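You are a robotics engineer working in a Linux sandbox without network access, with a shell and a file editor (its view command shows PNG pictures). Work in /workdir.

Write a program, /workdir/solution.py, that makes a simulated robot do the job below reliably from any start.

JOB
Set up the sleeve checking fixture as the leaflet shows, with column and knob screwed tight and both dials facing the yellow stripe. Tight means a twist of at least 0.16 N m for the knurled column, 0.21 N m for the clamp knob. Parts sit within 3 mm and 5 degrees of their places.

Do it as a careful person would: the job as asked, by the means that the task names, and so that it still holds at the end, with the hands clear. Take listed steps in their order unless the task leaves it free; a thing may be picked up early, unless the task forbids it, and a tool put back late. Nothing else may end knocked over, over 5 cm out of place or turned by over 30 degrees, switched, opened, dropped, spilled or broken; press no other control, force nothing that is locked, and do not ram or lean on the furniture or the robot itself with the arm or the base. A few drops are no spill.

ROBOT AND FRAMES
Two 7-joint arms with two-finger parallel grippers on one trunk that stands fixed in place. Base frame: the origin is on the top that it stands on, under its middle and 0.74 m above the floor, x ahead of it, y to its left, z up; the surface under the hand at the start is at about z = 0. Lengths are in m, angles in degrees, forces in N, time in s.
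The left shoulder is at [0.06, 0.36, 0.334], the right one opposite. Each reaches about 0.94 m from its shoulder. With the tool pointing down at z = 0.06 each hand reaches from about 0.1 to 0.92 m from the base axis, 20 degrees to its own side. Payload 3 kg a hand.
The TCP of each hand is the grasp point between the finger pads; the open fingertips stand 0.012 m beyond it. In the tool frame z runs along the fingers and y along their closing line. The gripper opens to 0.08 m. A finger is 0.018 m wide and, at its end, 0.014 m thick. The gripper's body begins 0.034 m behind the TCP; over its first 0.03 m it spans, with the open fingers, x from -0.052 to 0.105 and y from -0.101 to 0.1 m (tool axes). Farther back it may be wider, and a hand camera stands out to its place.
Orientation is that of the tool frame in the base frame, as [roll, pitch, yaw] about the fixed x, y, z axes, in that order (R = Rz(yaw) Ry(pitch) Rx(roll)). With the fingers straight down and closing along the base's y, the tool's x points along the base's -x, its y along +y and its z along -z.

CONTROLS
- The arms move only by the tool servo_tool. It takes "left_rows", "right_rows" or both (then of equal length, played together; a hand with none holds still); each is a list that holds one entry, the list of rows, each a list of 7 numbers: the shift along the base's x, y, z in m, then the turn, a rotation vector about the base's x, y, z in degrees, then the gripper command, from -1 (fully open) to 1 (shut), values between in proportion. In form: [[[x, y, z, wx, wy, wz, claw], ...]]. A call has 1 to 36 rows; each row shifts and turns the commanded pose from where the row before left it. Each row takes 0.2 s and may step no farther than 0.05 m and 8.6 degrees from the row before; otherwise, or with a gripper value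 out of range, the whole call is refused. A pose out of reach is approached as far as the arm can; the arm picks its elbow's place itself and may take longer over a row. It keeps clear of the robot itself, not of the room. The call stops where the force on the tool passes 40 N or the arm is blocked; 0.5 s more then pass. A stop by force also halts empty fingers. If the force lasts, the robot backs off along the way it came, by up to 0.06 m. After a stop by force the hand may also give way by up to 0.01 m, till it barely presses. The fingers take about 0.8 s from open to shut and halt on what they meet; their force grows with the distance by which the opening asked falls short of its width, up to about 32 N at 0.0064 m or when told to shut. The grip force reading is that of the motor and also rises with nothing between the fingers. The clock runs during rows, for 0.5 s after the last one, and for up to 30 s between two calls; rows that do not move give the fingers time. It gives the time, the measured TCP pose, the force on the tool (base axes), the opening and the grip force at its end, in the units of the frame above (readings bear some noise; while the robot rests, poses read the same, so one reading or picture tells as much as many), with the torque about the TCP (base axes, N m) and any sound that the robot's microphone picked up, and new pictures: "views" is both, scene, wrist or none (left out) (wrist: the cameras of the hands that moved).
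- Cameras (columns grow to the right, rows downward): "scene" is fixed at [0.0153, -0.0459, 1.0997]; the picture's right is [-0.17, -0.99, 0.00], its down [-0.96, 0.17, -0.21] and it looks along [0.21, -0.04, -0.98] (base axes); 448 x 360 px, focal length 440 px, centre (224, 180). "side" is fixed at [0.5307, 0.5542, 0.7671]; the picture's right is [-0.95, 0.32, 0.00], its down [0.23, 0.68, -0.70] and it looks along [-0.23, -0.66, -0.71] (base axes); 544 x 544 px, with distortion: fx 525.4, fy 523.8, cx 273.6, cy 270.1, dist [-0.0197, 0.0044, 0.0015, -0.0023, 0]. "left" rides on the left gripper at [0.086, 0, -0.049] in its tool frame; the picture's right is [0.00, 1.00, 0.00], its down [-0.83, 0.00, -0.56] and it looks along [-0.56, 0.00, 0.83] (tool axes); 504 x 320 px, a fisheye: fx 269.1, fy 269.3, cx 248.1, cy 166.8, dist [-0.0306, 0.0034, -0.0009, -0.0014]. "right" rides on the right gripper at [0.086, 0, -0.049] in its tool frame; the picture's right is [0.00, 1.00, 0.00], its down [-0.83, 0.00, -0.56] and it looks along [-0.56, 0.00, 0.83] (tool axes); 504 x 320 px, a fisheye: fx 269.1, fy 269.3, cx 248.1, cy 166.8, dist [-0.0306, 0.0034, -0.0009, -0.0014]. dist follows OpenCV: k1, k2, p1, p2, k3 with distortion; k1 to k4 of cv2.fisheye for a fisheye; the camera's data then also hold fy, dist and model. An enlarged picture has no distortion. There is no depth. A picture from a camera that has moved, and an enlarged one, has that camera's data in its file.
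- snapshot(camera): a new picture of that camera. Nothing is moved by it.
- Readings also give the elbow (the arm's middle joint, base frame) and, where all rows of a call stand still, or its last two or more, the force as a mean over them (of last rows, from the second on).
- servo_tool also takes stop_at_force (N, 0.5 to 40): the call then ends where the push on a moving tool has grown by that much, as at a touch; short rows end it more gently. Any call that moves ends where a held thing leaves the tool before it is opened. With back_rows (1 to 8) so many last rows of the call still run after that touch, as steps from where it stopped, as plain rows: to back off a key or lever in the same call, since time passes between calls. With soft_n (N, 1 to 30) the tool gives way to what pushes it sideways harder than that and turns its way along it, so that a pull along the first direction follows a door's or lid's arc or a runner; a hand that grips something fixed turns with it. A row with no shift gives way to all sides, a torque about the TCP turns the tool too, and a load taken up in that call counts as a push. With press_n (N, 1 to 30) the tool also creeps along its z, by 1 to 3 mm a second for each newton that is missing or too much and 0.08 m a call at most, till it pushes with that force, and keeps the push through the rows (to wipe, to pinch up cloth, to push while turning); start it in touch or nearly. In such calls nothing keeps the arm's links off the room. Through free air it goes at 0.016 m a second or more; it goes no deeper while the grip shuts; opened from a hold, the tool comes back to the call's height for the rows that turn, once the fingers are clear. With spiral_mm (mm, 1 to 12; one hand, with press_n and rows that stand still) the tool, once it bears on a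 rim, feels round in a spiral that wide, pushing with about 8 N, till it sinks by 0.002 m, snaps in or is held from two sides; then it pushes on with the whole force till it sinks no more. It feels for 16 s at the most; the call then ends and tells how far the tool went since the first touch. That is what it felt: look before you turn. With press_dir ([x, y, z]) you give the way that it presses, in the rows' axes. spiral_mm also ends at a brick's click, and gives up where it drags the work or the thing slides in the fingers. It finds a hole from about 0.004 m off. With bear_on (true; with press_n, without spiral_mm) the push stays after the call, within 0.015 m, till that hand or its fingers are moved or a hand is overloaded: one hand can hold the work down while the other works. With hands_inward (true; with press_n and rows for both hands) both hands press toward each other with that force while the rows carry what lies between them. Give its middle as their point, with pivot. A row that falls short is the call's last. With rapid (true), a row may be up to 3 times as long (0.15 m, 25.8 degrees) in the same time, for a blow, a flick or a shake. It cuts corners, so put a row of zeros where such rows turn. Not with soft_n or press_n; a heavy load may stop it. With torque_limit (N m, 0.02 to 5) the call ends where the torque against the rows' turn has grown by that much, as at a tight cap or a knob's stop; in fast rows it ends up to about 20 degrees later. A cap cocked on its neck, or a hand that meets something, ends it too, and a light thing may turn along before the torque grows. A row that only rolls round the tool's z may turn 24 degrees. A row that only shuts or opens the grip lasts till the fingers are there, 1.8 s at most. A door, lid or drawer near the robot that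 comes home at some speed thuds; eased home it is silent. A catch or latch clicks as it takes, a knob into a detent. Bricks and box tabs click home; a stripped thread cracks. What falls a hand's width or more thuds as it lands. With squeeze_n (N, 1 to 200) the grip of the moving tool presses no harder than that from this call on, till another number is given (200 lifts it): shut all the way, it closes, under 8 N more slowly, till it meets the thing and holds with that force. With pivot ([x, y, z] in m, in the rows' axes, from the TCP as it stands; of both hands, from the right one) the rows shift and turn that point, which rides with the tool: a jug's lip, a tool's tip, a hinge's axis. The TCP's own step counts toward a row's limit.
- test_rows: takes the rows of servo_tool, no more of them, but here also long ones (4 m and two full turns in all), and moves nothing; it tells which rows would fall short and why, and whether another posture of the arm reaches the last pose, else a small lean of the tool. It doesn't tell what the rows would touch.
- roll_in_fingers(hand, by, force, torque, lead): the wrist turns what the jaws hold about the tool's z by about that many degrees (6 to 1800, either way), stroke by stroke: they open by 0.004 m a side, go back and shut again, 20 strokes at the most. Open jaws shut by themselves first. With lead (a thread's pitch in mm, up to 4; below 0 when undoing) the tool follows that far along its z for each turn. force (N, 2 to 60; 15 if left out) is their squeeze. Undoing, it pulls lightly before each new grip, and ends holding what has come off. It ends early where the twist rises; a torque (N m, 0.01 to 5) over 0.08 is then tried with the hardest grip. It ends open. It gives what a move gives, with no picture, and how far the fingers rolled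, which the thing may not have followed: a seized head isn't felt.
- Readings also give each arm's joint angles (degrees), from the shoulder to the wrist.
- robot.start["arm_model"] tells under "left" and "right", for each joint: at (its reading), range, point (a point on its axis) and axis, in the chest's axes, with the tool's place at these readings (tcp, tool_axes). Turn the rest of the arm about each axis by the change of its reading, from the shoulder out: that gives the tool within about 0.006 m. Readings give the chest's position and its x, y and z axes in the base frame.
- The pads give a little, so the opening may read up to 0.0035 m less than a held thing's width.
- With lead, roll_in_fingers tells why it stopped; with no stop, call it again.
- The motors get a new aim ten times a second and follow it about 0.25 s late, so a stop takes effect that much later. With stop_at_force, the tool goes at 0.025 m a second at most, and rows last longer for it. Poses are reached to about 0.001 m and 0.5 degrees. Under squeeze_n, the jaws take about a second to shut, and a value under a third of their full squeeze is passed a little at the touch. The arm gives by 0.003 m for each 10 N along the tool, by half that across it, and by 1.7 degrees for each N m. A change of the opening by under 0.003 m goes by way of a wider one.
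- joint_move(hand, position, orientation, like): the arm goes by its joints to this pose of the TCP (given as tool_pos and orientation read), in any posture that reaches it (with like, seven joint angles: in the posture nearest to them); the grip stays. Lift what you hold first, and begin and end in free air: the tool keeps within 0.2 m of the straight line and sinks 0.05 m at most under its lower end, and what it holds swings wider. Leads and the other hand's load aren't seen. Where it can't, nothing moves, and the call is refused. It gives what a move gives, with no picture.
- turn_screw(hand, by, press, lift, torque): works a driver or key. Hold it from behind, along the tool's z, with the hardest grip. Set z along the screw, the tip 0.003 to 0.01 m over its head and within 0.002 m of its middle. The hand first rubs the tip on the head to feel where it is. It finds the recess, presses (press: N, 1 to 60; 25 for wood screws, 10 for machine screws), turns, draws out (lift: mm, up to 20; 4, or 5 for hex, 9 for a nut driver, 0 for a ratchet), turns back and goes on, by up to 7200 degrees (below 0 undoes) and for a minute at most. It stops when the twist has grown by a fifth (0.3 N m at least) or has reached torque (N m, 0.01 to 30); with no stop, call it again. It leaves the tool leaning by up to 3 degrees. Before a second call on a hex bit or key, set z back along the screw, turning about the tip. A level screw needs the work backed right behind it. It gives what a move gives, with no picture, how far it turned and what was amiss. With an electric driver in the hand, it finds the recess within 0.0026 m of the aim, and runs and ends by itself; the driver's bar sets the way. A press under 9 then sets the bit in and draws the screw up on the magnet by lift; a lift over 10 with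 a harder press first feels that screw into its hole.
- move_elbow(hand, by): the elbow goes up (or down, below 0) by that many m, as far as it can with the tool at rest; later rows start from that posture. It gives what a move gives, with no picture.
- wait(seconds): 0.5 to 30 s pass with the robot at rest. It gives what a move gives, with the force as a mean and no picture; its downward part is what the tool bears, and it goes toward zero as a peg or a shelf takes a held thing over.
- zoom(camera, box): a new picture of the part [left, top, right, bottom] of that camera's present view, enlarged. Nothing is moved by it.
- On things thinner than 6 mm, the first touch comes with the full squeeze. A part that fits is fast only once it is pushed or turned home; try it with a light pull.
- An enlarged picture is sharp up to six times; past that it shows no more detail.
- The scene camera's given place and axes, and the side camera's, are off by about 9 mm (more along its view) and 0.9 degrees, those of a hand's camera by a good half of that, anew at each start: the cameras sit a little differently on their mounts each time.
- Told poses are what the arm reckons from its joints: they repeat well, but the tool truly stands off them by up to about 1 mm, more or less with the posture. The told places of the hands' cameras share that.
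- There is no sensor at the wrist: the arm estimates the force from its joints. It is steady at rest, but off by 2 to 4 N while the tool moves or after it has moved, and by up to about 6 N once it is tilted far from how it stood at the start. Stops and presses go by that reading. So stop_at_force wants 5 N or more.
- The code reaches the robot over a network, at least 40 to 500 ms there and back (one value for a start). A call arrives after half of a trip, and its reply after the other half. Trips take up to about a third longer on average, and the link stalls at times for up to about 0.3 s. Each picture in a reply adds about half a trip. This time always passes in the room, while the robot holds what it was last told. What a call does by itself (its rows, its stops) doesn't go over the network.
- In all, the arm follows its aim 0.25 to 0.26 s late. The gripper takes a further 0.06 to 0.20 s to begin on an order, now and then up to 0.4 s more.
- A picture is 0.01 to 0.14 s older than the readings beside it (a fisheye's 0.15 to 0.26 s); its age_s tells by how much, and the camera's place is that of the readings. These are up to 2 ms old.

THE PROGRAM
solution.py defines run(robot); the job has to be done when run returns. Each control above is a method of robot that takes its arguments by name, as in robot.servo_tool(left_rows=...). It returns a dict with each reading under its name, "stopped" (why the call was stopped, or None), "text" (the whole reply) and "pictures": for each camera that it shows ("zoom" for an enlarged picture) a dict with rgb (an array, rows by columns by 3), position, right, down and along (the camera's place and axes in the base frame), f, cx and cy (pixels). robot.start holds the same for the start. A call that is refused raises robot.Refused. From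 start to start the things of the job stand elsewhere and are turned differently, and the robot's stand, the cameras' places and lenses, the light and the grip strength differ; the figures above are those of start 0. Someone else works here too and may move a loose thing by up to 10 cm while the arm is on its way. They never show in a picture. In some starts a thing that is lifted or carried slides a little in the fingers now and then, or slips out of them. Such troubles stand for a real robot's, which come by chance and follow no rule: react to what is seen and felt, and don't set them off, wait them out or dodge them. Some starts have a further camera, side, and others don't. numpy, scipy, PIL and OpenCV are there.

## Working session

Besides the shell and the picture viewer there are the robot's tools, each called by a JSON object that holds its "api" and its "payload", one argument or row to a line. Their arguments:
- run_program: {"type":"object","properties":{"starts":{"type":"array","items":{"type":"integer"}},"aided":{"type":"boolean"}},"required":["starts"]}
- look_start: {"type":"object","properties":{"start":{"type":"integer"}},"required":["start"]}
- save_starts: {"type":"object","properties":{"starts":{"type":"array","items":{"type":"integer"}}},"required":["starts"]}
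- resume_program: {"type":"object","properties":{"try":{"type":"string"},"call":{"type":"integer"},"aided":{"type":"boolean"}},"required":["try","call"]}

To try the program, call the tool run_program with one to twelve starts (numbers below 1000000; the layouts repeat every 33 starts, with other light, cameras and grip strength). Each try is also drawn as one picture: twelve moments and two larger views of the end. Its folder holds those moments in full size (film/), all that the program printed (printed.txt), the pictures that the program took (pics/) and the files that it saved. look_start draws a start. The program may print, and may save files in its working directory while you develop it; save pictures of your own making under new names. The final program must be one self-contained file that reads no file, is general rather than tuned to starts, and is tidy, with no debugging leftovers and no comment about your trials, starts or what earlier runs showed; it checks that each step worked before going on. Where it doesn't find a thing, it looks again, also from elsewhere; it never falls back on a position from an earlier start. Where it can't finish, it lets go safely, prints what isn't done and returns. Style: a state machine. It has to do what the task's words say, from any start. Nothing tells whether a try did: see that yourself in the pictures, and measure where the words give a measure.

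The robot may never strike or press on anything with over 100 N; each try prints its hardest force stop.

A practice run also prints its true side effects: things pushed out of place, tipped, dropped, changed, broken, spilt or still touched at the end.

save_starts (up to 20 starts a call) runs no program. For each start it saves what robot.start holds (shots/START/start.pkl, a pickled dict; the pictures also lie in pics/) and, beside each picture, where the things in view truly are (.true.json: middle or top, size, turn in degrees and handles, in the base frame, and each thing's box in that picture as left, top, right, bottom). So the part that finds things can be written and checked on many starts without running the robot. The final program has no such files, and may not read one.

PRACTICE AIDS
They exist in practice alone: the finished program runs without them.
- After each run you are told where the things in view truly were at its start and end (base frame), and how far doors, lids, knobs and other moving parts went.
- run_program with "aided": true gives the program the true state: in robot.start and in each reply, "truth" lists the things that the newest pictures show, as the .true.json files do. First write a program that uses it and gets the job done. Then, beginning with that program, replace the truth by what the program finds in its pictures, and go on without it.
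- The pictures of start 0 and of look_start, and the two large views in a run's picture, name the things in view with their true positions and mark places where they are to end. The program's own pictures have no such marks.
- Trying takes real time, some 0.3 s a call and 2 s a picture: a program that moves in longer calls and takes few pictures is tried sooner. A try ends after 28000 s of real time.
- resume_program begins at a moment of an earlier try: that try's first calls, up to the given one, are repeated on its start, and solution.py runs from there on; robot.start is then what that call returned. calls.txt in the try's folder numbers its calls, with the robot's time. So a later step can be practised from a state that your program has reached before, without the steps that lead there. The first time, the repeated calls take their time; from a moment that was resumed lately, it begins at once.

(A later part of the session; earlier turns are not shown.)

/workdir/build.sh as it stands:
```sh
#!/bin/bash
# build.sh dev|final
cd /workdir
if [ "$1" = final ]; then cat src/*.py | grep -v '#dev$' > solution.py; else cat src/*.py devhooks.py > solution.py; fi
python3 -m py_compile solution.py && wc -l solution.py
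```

```bash
cd /workdir; cp -r src bak/src_0820; ./build.sh dev; cat src/a_head.py src/k_job.py
```

```text
2824 solution.py
"""Sets up the sleeve checking fixture with a two-armed robot."""
import itertools
from contextlib import suppress
from dataclasses import dataclass, field
from enum import Enum, auto
from functools import cache, cached_property

import cv2
import numpy as np
from scipy.optimize import least_squares
from scipy.spatial.transform import Rotation

MM = 0.001
X, Y, Z = np.eye(3)


# ---------------------------------------------------------------- poses

def dot(a, b):
    return np.einsum("...i,...i->...", a, b)


def unit(v):
    v = np.asarray(v, float)
    return v / (np.sqrt(dot(v, v))[..., None] + 1e-12)


def turn(axis, degrees):
    return Rotation.from_rotvec(unit(axis) * np.radians(degrees)).as_matrix()


def pose(position=(0, 0, 0), rotation=None):
    T = np.eye(4)
    T[:3, 3] = position
    if rotation is not None:
        T[:3, :3] = rotation
    return T


def inverse(T):
    return pose(-T[:3, :3].T @ T[:3, 3], T[:3, :3].T)


def apply(T, points):
    return np.asarray(points) @ T[:3, :3].T + T[:3, 3]


def apply_all(poses, vectors, shift=True):
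    return vectors @ poses[:, :3, :3].transpose(0, 2, 1) + (poses[:, None, :3, 3] if shift else 0)


def shifted(T, by):
    return pose(T[:3, 3] + by, T[:3, :3])


def axes(z, x):
    """The rotation with this z axis whose x axis is nearest to x."""
    z = unit(z)
    y = unit(np.cross(z, x))
    return np.column_stack([np.cross(y, z), y, z])


def aligning(a, b):
    """The smallest rotation that takes direction a to direction b."""
    return turn(np.cross(a, b) + 1e-12 * Y, angle(a, b))


def angle(a, b):
    return float(np.degrees(np.arccos(np.clip(unit(a) @ unit(b), -1, 1))))


def heading(degrees):
    return np.array([np.cos(np.radians(degrees)), np.sin(np.radians(degrees)), 0.0])


def rotation_vector(R):
    return Rotation.from_matrix(R).as_rotvec()


def nudge(step):
    """The pose of a small step: three shifts, then a rotation vector."""
    return pose(step[:3], Rotation.from_rotvec(step[3:]).as_matrix())


def distance(a, b):
    return float(np.linalg.norm(np.asarray(a) - np.asarray(b)))


def lean(T):
    """How many degrees the pose's z axis is off the vertical, either way up."""
    return min(angle(T[:3, 2], Z), angle(T[:3, 2], -Z))


def upright(T):
    return pose(T[:3, 3], aligning(T[:3, 2], Z) @ T[:3, :3])


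SPINS = np.array([pose(rotation=turn(Z, degrees)) for degrees in range(0, 360, 15)])



# ---------------------------------------------------------------- close checks

def seen_shift(picture, thing, blockers, least=FAINT_FIT):
    """How far off its believed place one picture shows a thing, or None if it isn't there."""
    offsets = [np.zeros(3), *(1.5 * MM * heading(degrees) for degrees in range(0, 360, 60))]
    fit = CloseFit(thing.shape, [shifted(thing.pose, offset) for offset in offsets], [picture], blockers,
              (0.5, 0.5, 0.02, 1, 1, 1.5) if thing.shape.loose else FIXED, samples=400)
    fit.guesses[:] = thing.pose
    fit.refine(2.5, 1.2, 0.5).keep(1, 3.5 * MM)
    shift = fit.middles(fit.as_seen(0))[0] - thing.middle
    log('    shift', thing.kind, (shift * 1e3).round(1), round(fit.score[0], 2), picture.n)  #dev
    return shift if fit.score[0] > least else None


def seen_hold(hand, picture, blockers):
    """The held part's pose in the tool's frame as the picture shows it, or None.

    It may have slid along the pads, and a dial held by its rim may have spun. That it has pivoted between the pads,
    by a little or a lot, is believed only if that suits the picture better.
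    """
    tool, believed, best = hand.tool, hand.tool @ hand.hold, (FAINT_FIT, None)
    spins, spread, frame = [0], (3, 3, 0.3, 1, 1.5), axes(tool[:3, 1], tool[:3, 0])
    if hand.held.kind == "dial" and abs(hand.hold[1, 0]) < 0.7:
        spins, spread, frame = (-12, -6, 0, 6, 12), (3, 3, 1.5, 8, 1.5), axes(tool[:3, 1], believed[:3, 0])
    near, far = list(itertools.product((-4, 0, 4), (-3, 0, 3, 7))), list(itertools.product((-10, 0, 10), repeat=2))
    for slides, pivots, handicap in ((near, [0], 0.0), (near, (-24, -12, -5, 0, 5, 12, 24), 0.04),
                                     (far, range(0, 360, 15), 0.2)):
        if slides is far and best[0] > FAIR_FIT:
            break
        guesses = [tool @ pose((x * MM, 0, z * MM), turn(Y, degrees)) @ hand.hold @ about_dial(X, spin)
                   for (x, z), degrees, spin in itertools.product(slides, pivots, spins)]
        fit = CloseFit(hand.held.shape, guesses, [picture], blockers, (*spread, 15 if handicap else 1.5), frame, 80)
        fit.refine(2.5, 1.2).keep(8)
        fit.guesses[:], fit.samples = fit.poses if slides is far else believed, 400
        fit.refine(0.8, 0.4).keep(1)
        best = max(best, (fit.score[0] - handicap, inverse(tool) @ fit.as_seen(0)[0]), key=lambda option: option[0])
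    hold = hand.hold if best[1] is None else best[1]  #dev
    log('    hold', hand.held.kind, ((apply(hold, hand.held.shape.middle) - apply(hand.hold, hand.held.shape.middle)) * 1e3).round(1), np.degrees(rotation_vector(hold[:3, :3] @ hand.hold[:3, :3].T)).round(1), round(best[0], 2), picture.n, round(hand.opening * 1e3, 1), 'tilt', round(angle((tool @ hold)[:3, 2], Z), 1), TRUTH(Thing(hand.held.kind, tool @ hold)))  #dev
    return best[1]


def seen_in_seat(seat, thing, pictures, blockers):
    """The part's pose as the pictures show it in or over its seat, or None."""
    homes, yaw_spread = [seat.pose], 1
    if seat.kind == "dial":
        homes, yaw_spread = pose(seat.pose[:3, 3], upright(thing.pose)[:3, :3]) @ SPINS[::2], 15
    guesses = [raised(home, height * MM) for home in homes for height in (0, 2, 4, 6, 8, 11)]
    fit = CloseFit(thing.shape, guesses, pictures, blockers, (0.7, 0.7, 6, 2, 2, yaw_spread), samples=300)
    fit.refine(2, 1, 0.5).keep(1)
    log('    seated', seat.kind, ((fit.middles(fit.poses)[0] - apply(seat.pose, thing.shape.middle)) * 1e3).round(1), round(angle(fit.poses[0][:3, 2], Z), 1), round(fit.score[0], 2), fit.edge_scores()[1].round(2), [p.n for p in pictures], TRUTH(thing))  #dev
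    return fit.poses[0] if fit.score[0] > FAINT_FIT else None


def is_home(seat, T):
    middle = SHAPES[seat.kind].middle
    return distance(apply(T, middle), apply(seat.pose, middle)) < 2.2 * MM and lean(T) < 4


def steady(picture, cell, base):
    """Corrects a picture's place so that it shows the base just where it stands."""
    shift = seen_shift(picture, base, cell.solids(but=[base]))
    if shift is not None:
        picture.correction, picture.doubt = picture.correction - shift, 0.3 * MM


# ---------------------------------------------------------------- the job

THREAD_PITCH = 1.5
TRIES_PER_SEAT = 14
MOST_SETBACKS = 40


class State(Enum):
    SURVEY = auto()
    CHOOSE = auto()
    SEARCH = auto()
    EXAMINE = auto()
    PLAN = auto()
    DRAG = auto()
    TAKE = auto()
    CARRY = auto()
    SET_DOWN = auto()
    INSERT = auto()
    SCREW = auto()
    CHECK = auto()
    FACE_DIALS = auto()
    REVIEW = auto()
    RECOVER = auto()
    GIVE_UP = auto()
    DONE = auto()


class Job:
    """The state machine. Each state is a method that returns the next state."""

    def __init__(self, robot):
        self.robot, self.cell = robot, Cell(robot)
        self.base = self.seat = self.thing = self.move = None
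        self.to_seat = False
        self.last_seen = {}
        self.setbacks = 0
        self.trouble = "too many tries failed"

    def run(self):
        state = State.SURVEY
        while state is not State.DONE:
            log(state.name, self.thing and self.thing.kind, CLOCK(self))  #dev
            try:
                state = getattr(self, state.name.lower())()
            except (Setback, self.robot.Refused) as setback:
                self.trouble, self.setbacks = str(setback), self.setbacks + 1
                log('   !!', state.name, str(setback)[:150])  #dev
                if isinstance(setback, Slip):
                    self.cell.forget(setback.thing)
                    self.last_seen[setback.thing.kind] = setback.place
                state = State.DONE if state is State.GIVE_UP else State.RECOVER

    # ---- helpers

    def plan_seating(self, *ignoring):
        """A move of the part straight to its seat, as if these other parts were out of the way; or None."""
        cell, thing, seat = self.cell, self.thing, self.seat
        target = Site(thing.shape, seat.pose @ SPINS[::12 if seat.kind == "bridge" else 1],
                      cell.solids(but=[thing, *ignoring]) + cell.bounds(), depth=seat.depth * MM, drop=seat.drop * MM)
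        families = GRIPS[thing.kind]
        if seat.twist:
            families = [[grip for grip in families[0] if abs(grip.tool[0, 3]) < 0.1 * MM]]
        elif seat.kind == "bridge":
            families = [family for family in families if abs(family[0].tilt) <= 20]
        return plan_move(cell, thing, taking_site(cell, thing, ignoring), target, families, ignoring)

    def neighbours(self, *places):
        """The other loose parts near these places, the nearest first."""
        gaps = {other: min(distance(other.middle, place) for place in places) - other.shape.radius
                for other in self.cell.loose_parts() if other is not self.thing}
        return sorted((other for other in gaps if gaps[other] < 0.14), key=gaps.get)

    def turn_to(self, in_the_way):
        """Goes on with one of these parts instead, unless all have been turned to too often."""
        other = min(in_the_way, key=lambda each: each.shifts, default=None)
        if other is None or other.shifts > 2:
            return False
        other.shifts += 1
        self.thing = other
        return True

    def go_above(self, hand, path):
        """Travels to the free end of a path of tool poses, in a posture from which the arm can follow it.

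        The path's other end is shunned from now on, unless the work there is done.
        """
        q, cost = stances(hand, [tool.reshape(1, 4, 4) for tool in path], self.cell.obstacles(hand, but=[self.thing]))
        hand.shunned.append(path[0].reshape(4, 4))
        if not np.isfinite(cost[0]):
            raise Setback(f"the {hand.name} arm does not reach there")
        self.cell.travel(hand, q[0])

    def withdraw(self, hand):
        hand.slide(hovering(hand.tool, hand.carried_balls(), 0.045), stride=0.02)

    def lift(self, hand):
        """Lifts the held part, gently at first, and a little away from a stand that it touches."""
        sidesteps = 5 * MM * np.array([0 * X, *map(heading, range(0, 360, 45))])
        skin = apply(hand.tool @ hand.hold, hand.held.shape.skin)
        room = clearance(self.cell.fixed[1:], skin + sidesteps[:, None], 0, 5 * MM)
        hand.slide(shifted(hand.tool, sidesteps[room.argmax()] + 0.02 * Z), stride=0.005)
        self.withdraw(hand)

    def let_go(self, hand):
        thing, hand.held = hand.held, None
        thing.pose = hand.tool @ hand.hold
        hand.set_opening(hand.held_width + 6 * MM)
        self.withdraw(hand)

    def close_on(self, thing, move, path, squeeze=200):
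        """Goes down the path and shuts the fingers on the part; False if that fails."""
        hand = move.hand
        self.go_above(hand, path)
        hand.set_opening(move.opening)
        hand.creep(backed_off(move.taking))
        picture = self.cell.picture(hand, thing.middle, thing.shape.radius + 0.015)
        shift = seen_shift(picture, thing, self.cell.solids(but=[thing]), max(FAINT_FIT, 0.55 * thing.score))
        if shift is not None:
            taking = shifted(move.taking, shift * [1, 1, 0])
            hand.slide(backed_off(taking, 0.8 * STAND_OFF))
            hand.slide(taking, stop_at_force=10)
            if hand.at(taking):
                hand.set_opening(0.0, squeeze_n=squeeze)
                log('    closed', round(hand.opening * 1e3, 1), np.round(hand.reading('wrist_force'), 1))  #dev
                if hand.pinches(move.grip.width) and hand.opening < move.grip.width + (2 if self.to_seat else 6) * MM:
                    hand.shunned.pop()
                    return True
                hand.set_opening(move.opening)
            log('    missed', ((inverse(taking) @ hand.tool)[:3, 3] * 1e3).round(1))  #dev
            hand.slide(backed_off(taking), stride=0.015)
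        self.withdraw(hand)
        return False

    def look_at_hold(self, hand):
        """Takes a picture of the held part and what is under it, and notes how it sits in the fingers."""
        shape = hand.held.shape
        picture = self.cell.picture(hand, apply(hand.tool @ hand.hold, shape.middle) - 0.012 * Z, shape.radius + 0.03)
        hold = seen_hold(hand, picture, self.cell.solids())
        if hold is not None:
            hand.hold = hold
        return picture

    def aim_anew(self):
        """Suits the end of the move to how the part now sits in the fingers."""
        self.move.leaving = plan_leaving(self.cell, self.move.hand, self.move.target)
        if self.move.leaving is None:
            raise Setback(f"the {self.thing.kind} has shifted too far in the fingers")

    def confirm(self, seat, thing, least_views=1):
        """Looks at a seat from up to three sides, and notes whether the part is home in it."""
        middle, pictures = apply(seat.pose, thing.shape.middle), []
        for view in range(1, 4):
            picture = self.cell.look(middle, max(0.07, thing.shape.radius + 0.02), 0.27, (42, 54, 66), pictures, thing)
            if picture:
                steady(picture, self.cell, self.base)
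                pictures.append(picture)
            if pictures and view >= least_views:
                seen = seen_in_seat(seat, thing, pictures, self.cell.solids(but=[thing]))
                if seen is not None and is_home(seat, seen):
                    return self.fill(seat, thing, seen)
        seat.filled_by, thing.fitted = None, False
        return False

    @staticmethod
    def fill(seat, thing, seen):
        thing.pose = pose(seat.pose[:3, 3], upright(seen)[:3, :3]) if seat.kind == "dial" else seat.pose
        seat.filled_by, thing.fitted = thing, True
        return True

    def on_thread(self):
        return bool(self.seat.twist and np.isfinite(self.seat.height_of(self.thing)))

    # ---- states

    def survey(self):
        self.cell.rise()
        self.base = survey(self.cell)
        return State.CHOOSE

    def choose(self):
        """Takes up the first seat that is still empty, and a part for it."""
        self.seat = next((seat for seat in self.cell.seats if seat.filled_by is None), None)
        if self.seat is None:
            return State.FACE_DIALS
        self.seat.tries += 1
        if self.seat.tries > TRIES_PER_SEAT:
            self.trouble = f"the {self.seat.kind} could not be put in its place"
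            return State.GIVE_UP
        parts = [thing for thing in self.cell.loose_parts() if thing.kind == self.seat.kind]
        if all(thing.doubtful for thing in parts) and (not parts or self.seat.tries % 5 == 1):
            return State.SEARCH
        self.thing = min(parts, key=lambda thing: (thing.doubtful, distance(thing.middle, self.seat.pose[:3, 3])
                                                   + 0.3 * thing.mishaps))
        return State.EXAMINE

    def search(self):
        search(self.cell, self.seat.kind, self.last_seen.get(self.seat.kind))
        if any(thing.kind == self.seat.kind for thing in self.cell.loose_parts()):
            return State.CHOOSE
        self.trouble = f"no {self.seat.kind} was found"
        return State.GIVE_UP

    def examine(self):
        thing, seat, place = self.thing, self.seat, self.thing.middle
        if not examine(self.cell, thing):
            self.last_seen[thing.kind] = place
            find_parts(self.cell, list(filter(None, [overview(self.cell, place * [1, 1, 0])])), [thing.kind])
            return State.CHOOSE
        if not seat.twist and np.isfinite(seat.height_of(thing)) and is_home(seat, thing.pose):
            self.fill(seat, thing, thing.pose)
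            return State.CHOOSE
        return State.PLAN

    def plan(self):
        """Plans a move to the seat; failing that, one that clears the way or gives a better grip."""
        cell, thing, seat = self.cell, self.thing, self.seat
        loose = cell.loose_parts()
        in_the_way = in_contact(thing, thing.pose, loose, (0.008, 0.02, 0.04), -2.5 * MM)
        if not in_the_way and thing.kind == seat.kind:
            in_the_way = in_contact(thing, seat.pose, loose, (0.0, 0.02, 0.04), 1 * MM)
            self.move, self.to_seat = None if in_the_way else self.plan_seating(), True
            if self.move:
                return State.TAKE
            near = self.neighbours(thing.middle, seat.pose[:3, 3])
            if not in_the_way and near and self.plan_seating(*near):
                in_the_way = [other for other in near if self.plan_seating(other)] or near
        if self.turn_to(in_the_way):
            return State.EXAMINE
        self.move, self.to_seat = None if self.on_thread() else plan_setting_down(cell, thing), False
        if self.move:
            return State.TAKE
        thing.mishaps += 1
        for hand in cell.hands:
            hand.shunned.clear()
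        self.move = None if self.on_thread() or thing.mishaps % 2 == 0 else plan_dragging(cell, thing)
        if self.move:
            return State.DRAG
        if self.turn_to(self.neighbours(thing.middle)):
            return State.EXAMINE
        raise Setback(f"there is no way to grip the {thing.kind}")

    def drag(self):
        """Draws a part that can't be gripped out into the open, with the shut fingertips on its top."""
        move, hand = self.move, self.move.hand
        way = (move.leaving - move.taking)[:3, 3]
        log('    drag', hand.name, 'tilt', round(angle(move.taking[:3, 2], -Z)), round(move.cost, 1), move.taking[:3, 3].round(4), way.round(3))  #dev
        path = dragging_path(move.taking, move.leaving)
        self.go_above(hand, path)
        hand.set_opening(0.0)
        hand.creep(path[2])
        hand.creep(raised(move.taking, 6 * MM), leeway=8 * MM)
        if hand.slide(raised(hand.tool, move.taking[2, 3] - hand.tool[2, 3] - 4 * MM), stride=0.002, stop_at_force=6):
            log('    pressed', ((hand.tool - move.taking)[:3, 3] * 1e3).round(1), hand.reading('wrist_force'))  #dev
            hand.play([np.zeros(6)] * 3 + [np.r_[way / 12, 0, 0, 0]] * 12, press_n=6, press_dir=[0, 0, -1])
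            log('    dragged', ((hand.tool - move.taking)[:3, 3] * 1e3).round(1), hand.reading('wrist_force'))  #dev
            self.thing.pose = shifted(self.thing.pose, 0.8 * way)
        self.withdraw(hand)
        return State.EXAMINE

    def take(self):
        move, thing, hand = self.move, self.thing, self.move.hand
        log('    plan', hand.name, 'tilt', move.grip.tilt, 'cost', round(move.cost, 1), 'open', round((move.opening - move.grip.width) * 500, 1), 'to_seat', self.to_seat, 'pad', (inverse(move.grip.tool)[:3, 3] * 1e3).round(1), 'leave', move.leaving[:3, 3].round(4))  #dev
        if not self.close_on(thing, move, taking_site(self.cell, thing).path(move.taking, move.grip)):
            thing.mishaps += 1
            return State.CHOOSE
        hand.hold, hand.held_width = inverse(move.grip.tool), max(move.grip.width, hand.opening)
        if self.on_thread():
            return State.SCREW
        hand.held = thing
        self.lift(hand)
        if thing.kind == "bridge":
            self.look_at_hold(hand)
            self.aim_anew()
        return State.CARRY

    def carry(self):
        """Brings the part over its target, and makes sure that it can be left there as it now sits."""
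        move, hand = self.move, self.move.hand
        for _ in range(2):
            grip = Grip(inverse(hand.hold), hand.held_width, 0.0, 0.0)
            self.go_above(hand, move.target.path(move.leaving, grip))
            hand.shunned.pop()
            self.look_at_hold(hand)
            self.aim_anew()
            if np.linalg.norm(rotation_vector(move.leaving[:3, :3] @ hand.tool[:3, :3].T)) < 0.2:
                break
        return State.INSERT if self.to_seat else State.SET_DOWN

    def set_down(self):
        hand, leaving = self.move.hand, self.move.leaving
        hand.shunned.append(leaving)
        hand.slide(pose(np.r_[leaving[:2, 3], hand.tool[2, 3]], leaving[:3, :3]))
        touched = hand.slide(raised(leaving, 0.015), stop_at_force=14)
        if not hand.at(raised(leaving, 0.015), 30 * MM if touched else 4 * MM, 4):
            raise Setback(f"the {hand.name} hand was held up")
        if not touched:
            hand.slide(raised(leaving, -2.5 * MM), stride=0.002, stop_at_force=6)
        hand.shunned.pop()
        self.let_go(hand)
        return State.CHOOSE

    def line_up(self):
        """Brings the part just over its seat and looks at both; the tool's pose that then puts it home."""
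        seat, hand, leaving = self.seat, self.move.hand, self.move.leaving
        seated = pose(seat.pose[:3, 3], (leaving @ hand.hold)[:3, :3])
        receiver = min(self.cell.of_kind(seat.receiver), key=lambda thing: distance(thing.middle, seated[:3, 3]))
        hand.slide(pose(np.r_[leaving[:2, 3], hand.tool[2, 3]], leaving[:3, :3]))
        hand.creep(raised(seated @ inverse(hand.hold), (seat.depth + 6) * MM))
        shift = seen_shift(self.look_at_hold(hand), receiver,
                           self.cell.solids(but=[receiver]) + hand.held.shape.placed(hand.tool @ hand.hold))
        return shifted(seated, 0 * Z if shift is None else shift * [1, 1, 0]) @ inverse(hand.hold)

    def lower(self, aim, drop):
        """Lowers the part and, where it stands on a rim, feels for the way in; True once it is in."""
        seat, hand = self.seat, self.move.hand
        depth = seat.depth * MM
        hand.slide(raised(aim, depth + 4 * MM), stride=0.003, twist=2)
        stopped = hand.slide(raised(aim, drop if drop > MM else -1.5 * MM), stride=0.003, stop_at_force=9)
        heights = [np.inf, (hand.tool @ hand.hold)[2, 3] - seat.pose[2, 3]]
        log('    down', round(heights[-1] * 1e3, 1), 'drop', round(drop * 1e3, 1), bool(stopped), ((hand.tool - aim)[:2, 3] * 1e3).round(1), np.round(hand.reading('wrist_force'), 1))  #dev
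        inside = depth - 1.5 * MM if seat.twist else max(drop + 2.5 * MM, depth / 2)
        while inside < heights[-1] < heights[-2] - 3 * MM:
            hand.play([np.zeros(6)], press_n=10, spiral_mm=4 if heights[-1] > depth - 8 * MM else 2.5,
                      press_dir=[0, 0, -1])
            log('    spiral', round(((hand.tool @ hand.hold)[2, 3] - seat.pose[2, 3]) * 1e3, 1), ((hand.tool - aim)[:2, 3] * 1e3).round(1))  #dev
            self.look_at_hold(hand)
            heights.append((hand.tool @ hand.hold)[2, 3] - seat.pose[2, 3])
        held = hand.tool @ hand.hold
        beside = distance(apply(held, (depth - heights[-1]) * Z)[:2], seat.pose[:2, 3])
        log('    beside', round(beside * 1e3, 1), round(lean(held), 1))  #dev
        return -5 * MM < heights[-1] < inside + MM and lean(held) < 12 and beside < 8 * MM

    def insert(self):
        """Puts the part in its seat; where that fails, it is lifted for another go, and later gripped anew."""
        seat, move, hand = self.seat, self.move, self.move.hand
        drop = (move.leaving @ hand.hold)[2, 3] - seat.pose[2, 3]
        hand.shunned.append(move.leaving)
        aim = self.line_up()
        if hand.at(aim, seat.depth * MM + 0.02, 10) and self.lower(aim, drop):
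            hand.shunned.pop()
            if seat.twist:
                return State.SCREW
            self.let_go(hand)
            return State.CHECK
        move.failures += 1
        if move.failures > 2:
            raise Setback(f"the {seat.kind} does not go in")
        self.lift(hand)
        return State.CARRY

    def screw(self):
        """Turns the part down two turns at a time, following it by sight, until it is home and bears the twist."""
        hand, seat, thing, grip = self.move.hand, self.seat, self.thing, self.move.grip
        thing.pose, hand.held = hand.tool @ hand.hold, None
        height, tight = thing.pose[2, 3] - seat.pose[2, 3], False
        for _ in range(8):
            last_turns = height < 1.5 * THREAD_PITCH * MM
            reply = hand.call("roll_in_fingers", hand=hand.name, by=720, force=15, torque=1.4 * seat.twist,
                              lead=THREAD_PITCH * (0.3 if last_turns else 1))
            hand.set_opening(grip.width + 12 * MM)
            log('    roll', round(((hand.tool @ hand.hold)[2, 3] - seat.pose[2, 3]) * 1e3, 1), round(angle(hand.tool[:3, 2], -Z), 1), reply['stopped'], reply['fingers rolled'])  #dev
            picture = self.cell.picture(hand, thing.middle, thing.shape.radius + 0.03)
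            seen = seen_in_seat(seat, thing, [picture], self.cell.solids(but=[thing]))
            height = max(0.0, height - 2 * THREAD_PITCH * MM if seen is None else seen[2, 3] - seat.pose[2, 3])
            thing.pose = raised(seat.pose, height)
            hand.slide(pose(thing.pose[:3, 3], upright(hand.tool @ inverse(grip.tool))[:3, :3]) @ grip.tool,
                       stride=0.003, twist=2)
            tight = last_turns and height < 2 * MM and hand.tighten() > 1.1 * seat.twist
            if tight:
                break
        self.withdraw(hand)
        if not tight:
            raise Setback(f"the {seat.kind} did not tighten")
        return State.CHECK

    def check(self):
        self.confirm(self.seat, self.thing)
        return State.CHOOSE

    def face_dials(self):
        """Turns each dial in its bush until it is seen to face the stripe."""
        for seat in (seat for seat in self.cell.seats if seat.kind == "dial"):
            self.thing = dial = seat.filled_by
            if not self.confirm(seat, dial, 2):
                return State.CHOOSE
            log('    facing', round(angle(dial.pose[:3, 0], seat.pose[:3, 0]), 1))  #dev
            if angle(dial.pose[:3, 0], seat.pose[:3, 0]) > 2.5:
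                seat.tries += 1
                if seat.tries > TRIES_PER_SEAT:
                    return State.GIVE_UP
                self.turn_dial(dial)
                return State.FACE_DIALS
        return State.REVIEW

    def turn_dial(self, dial):
        option = plan_turning(self.cell, dial, self.base.pose[:3, :3])
        if option is None:
            raise Setback("there is no way to turn the dial")
        move, path, degrees = option
        hand = move.hand
        log('    turn', hand.name, round(degrees), round(move.cost, 1))  #dev
        if self.close_on(dial, move, path, squeeze=12):
            count = int(abs(degrees) / 6) + 1
            for done in range(0, count, 36):
                hand.play([np.r_[0, 0, 0, 0, 0, degrees / count]] * min(36, count - done))
            dial.pose = pose(dial.pose[:3, 3], upright(hand.tool @ inverse(move.grip.tool))[:3, :3])
            hand.set_opening(move.grip.width + 6 * MM)
            self.withdraw(hand)

    def review(self):
        """Makes sure that what the bridge doesn't lock in is still home, and takes the hands away."""
        for seat in self.cell.seats:
            if seat.kind in ("sleeve", "bridge", "knob") and not self.confirm(seat, seat.filled_by):
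                return State.CHOOSE
        self.cell.rise()
        print("The fixture is set up.")
        return State.DONE

    def recover(self):
        """Gets the hands clear, and puts down what one of them still holds."""
        if self.setbacks > MOST_SETBACKS or (self.base is None and self.setbacks > 2):
            return State.GIVE_UP
        for hand in self.cell.hands:
            if hand.held is None and hand.asked_opening < hand.opening - 3 * MM:
                hand.set_opening(hand.opening + 8 * MM)
            if not self.cell.is_parked(hand):
                self.withdraw(hand)
            if hand.held:
                self.look_at_hold(hand)
                self.thing, self.to_seat = hand.held, False
                self.thing.pose = hand.tool @ hand.hold
                for site in resting_sites(self.cell, self.thing, [hand], (hand.tool, hand.hold)):
                    self.move.target, self.move.leaving = site, plan_leaving(self.cell, hand, site)
                    if self.move.leaving is not None:
                        return State.CARRY
                return State.GIVE_UP
        return State.CHOOSE if self.base else State.SURVEY

    def give_up(self):
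        undone = [seat.kind for seat in self.cell.seats if seat.filled_by is None]
        print(f"Not done: {', '.join(undone) or ('facing the dials' if self.base else 'anything')} ({self.trouble}).")
        for hand in self.cell.hands:
            if hand.held:
                hand.slide(raised(hand.tool, -hand.tool[2, 3]), stop_at_force=8)
                self.let_go(hand)
        self.cell.rise()
        return State.DONE


def run(robot):
    Job(robot).run()
```

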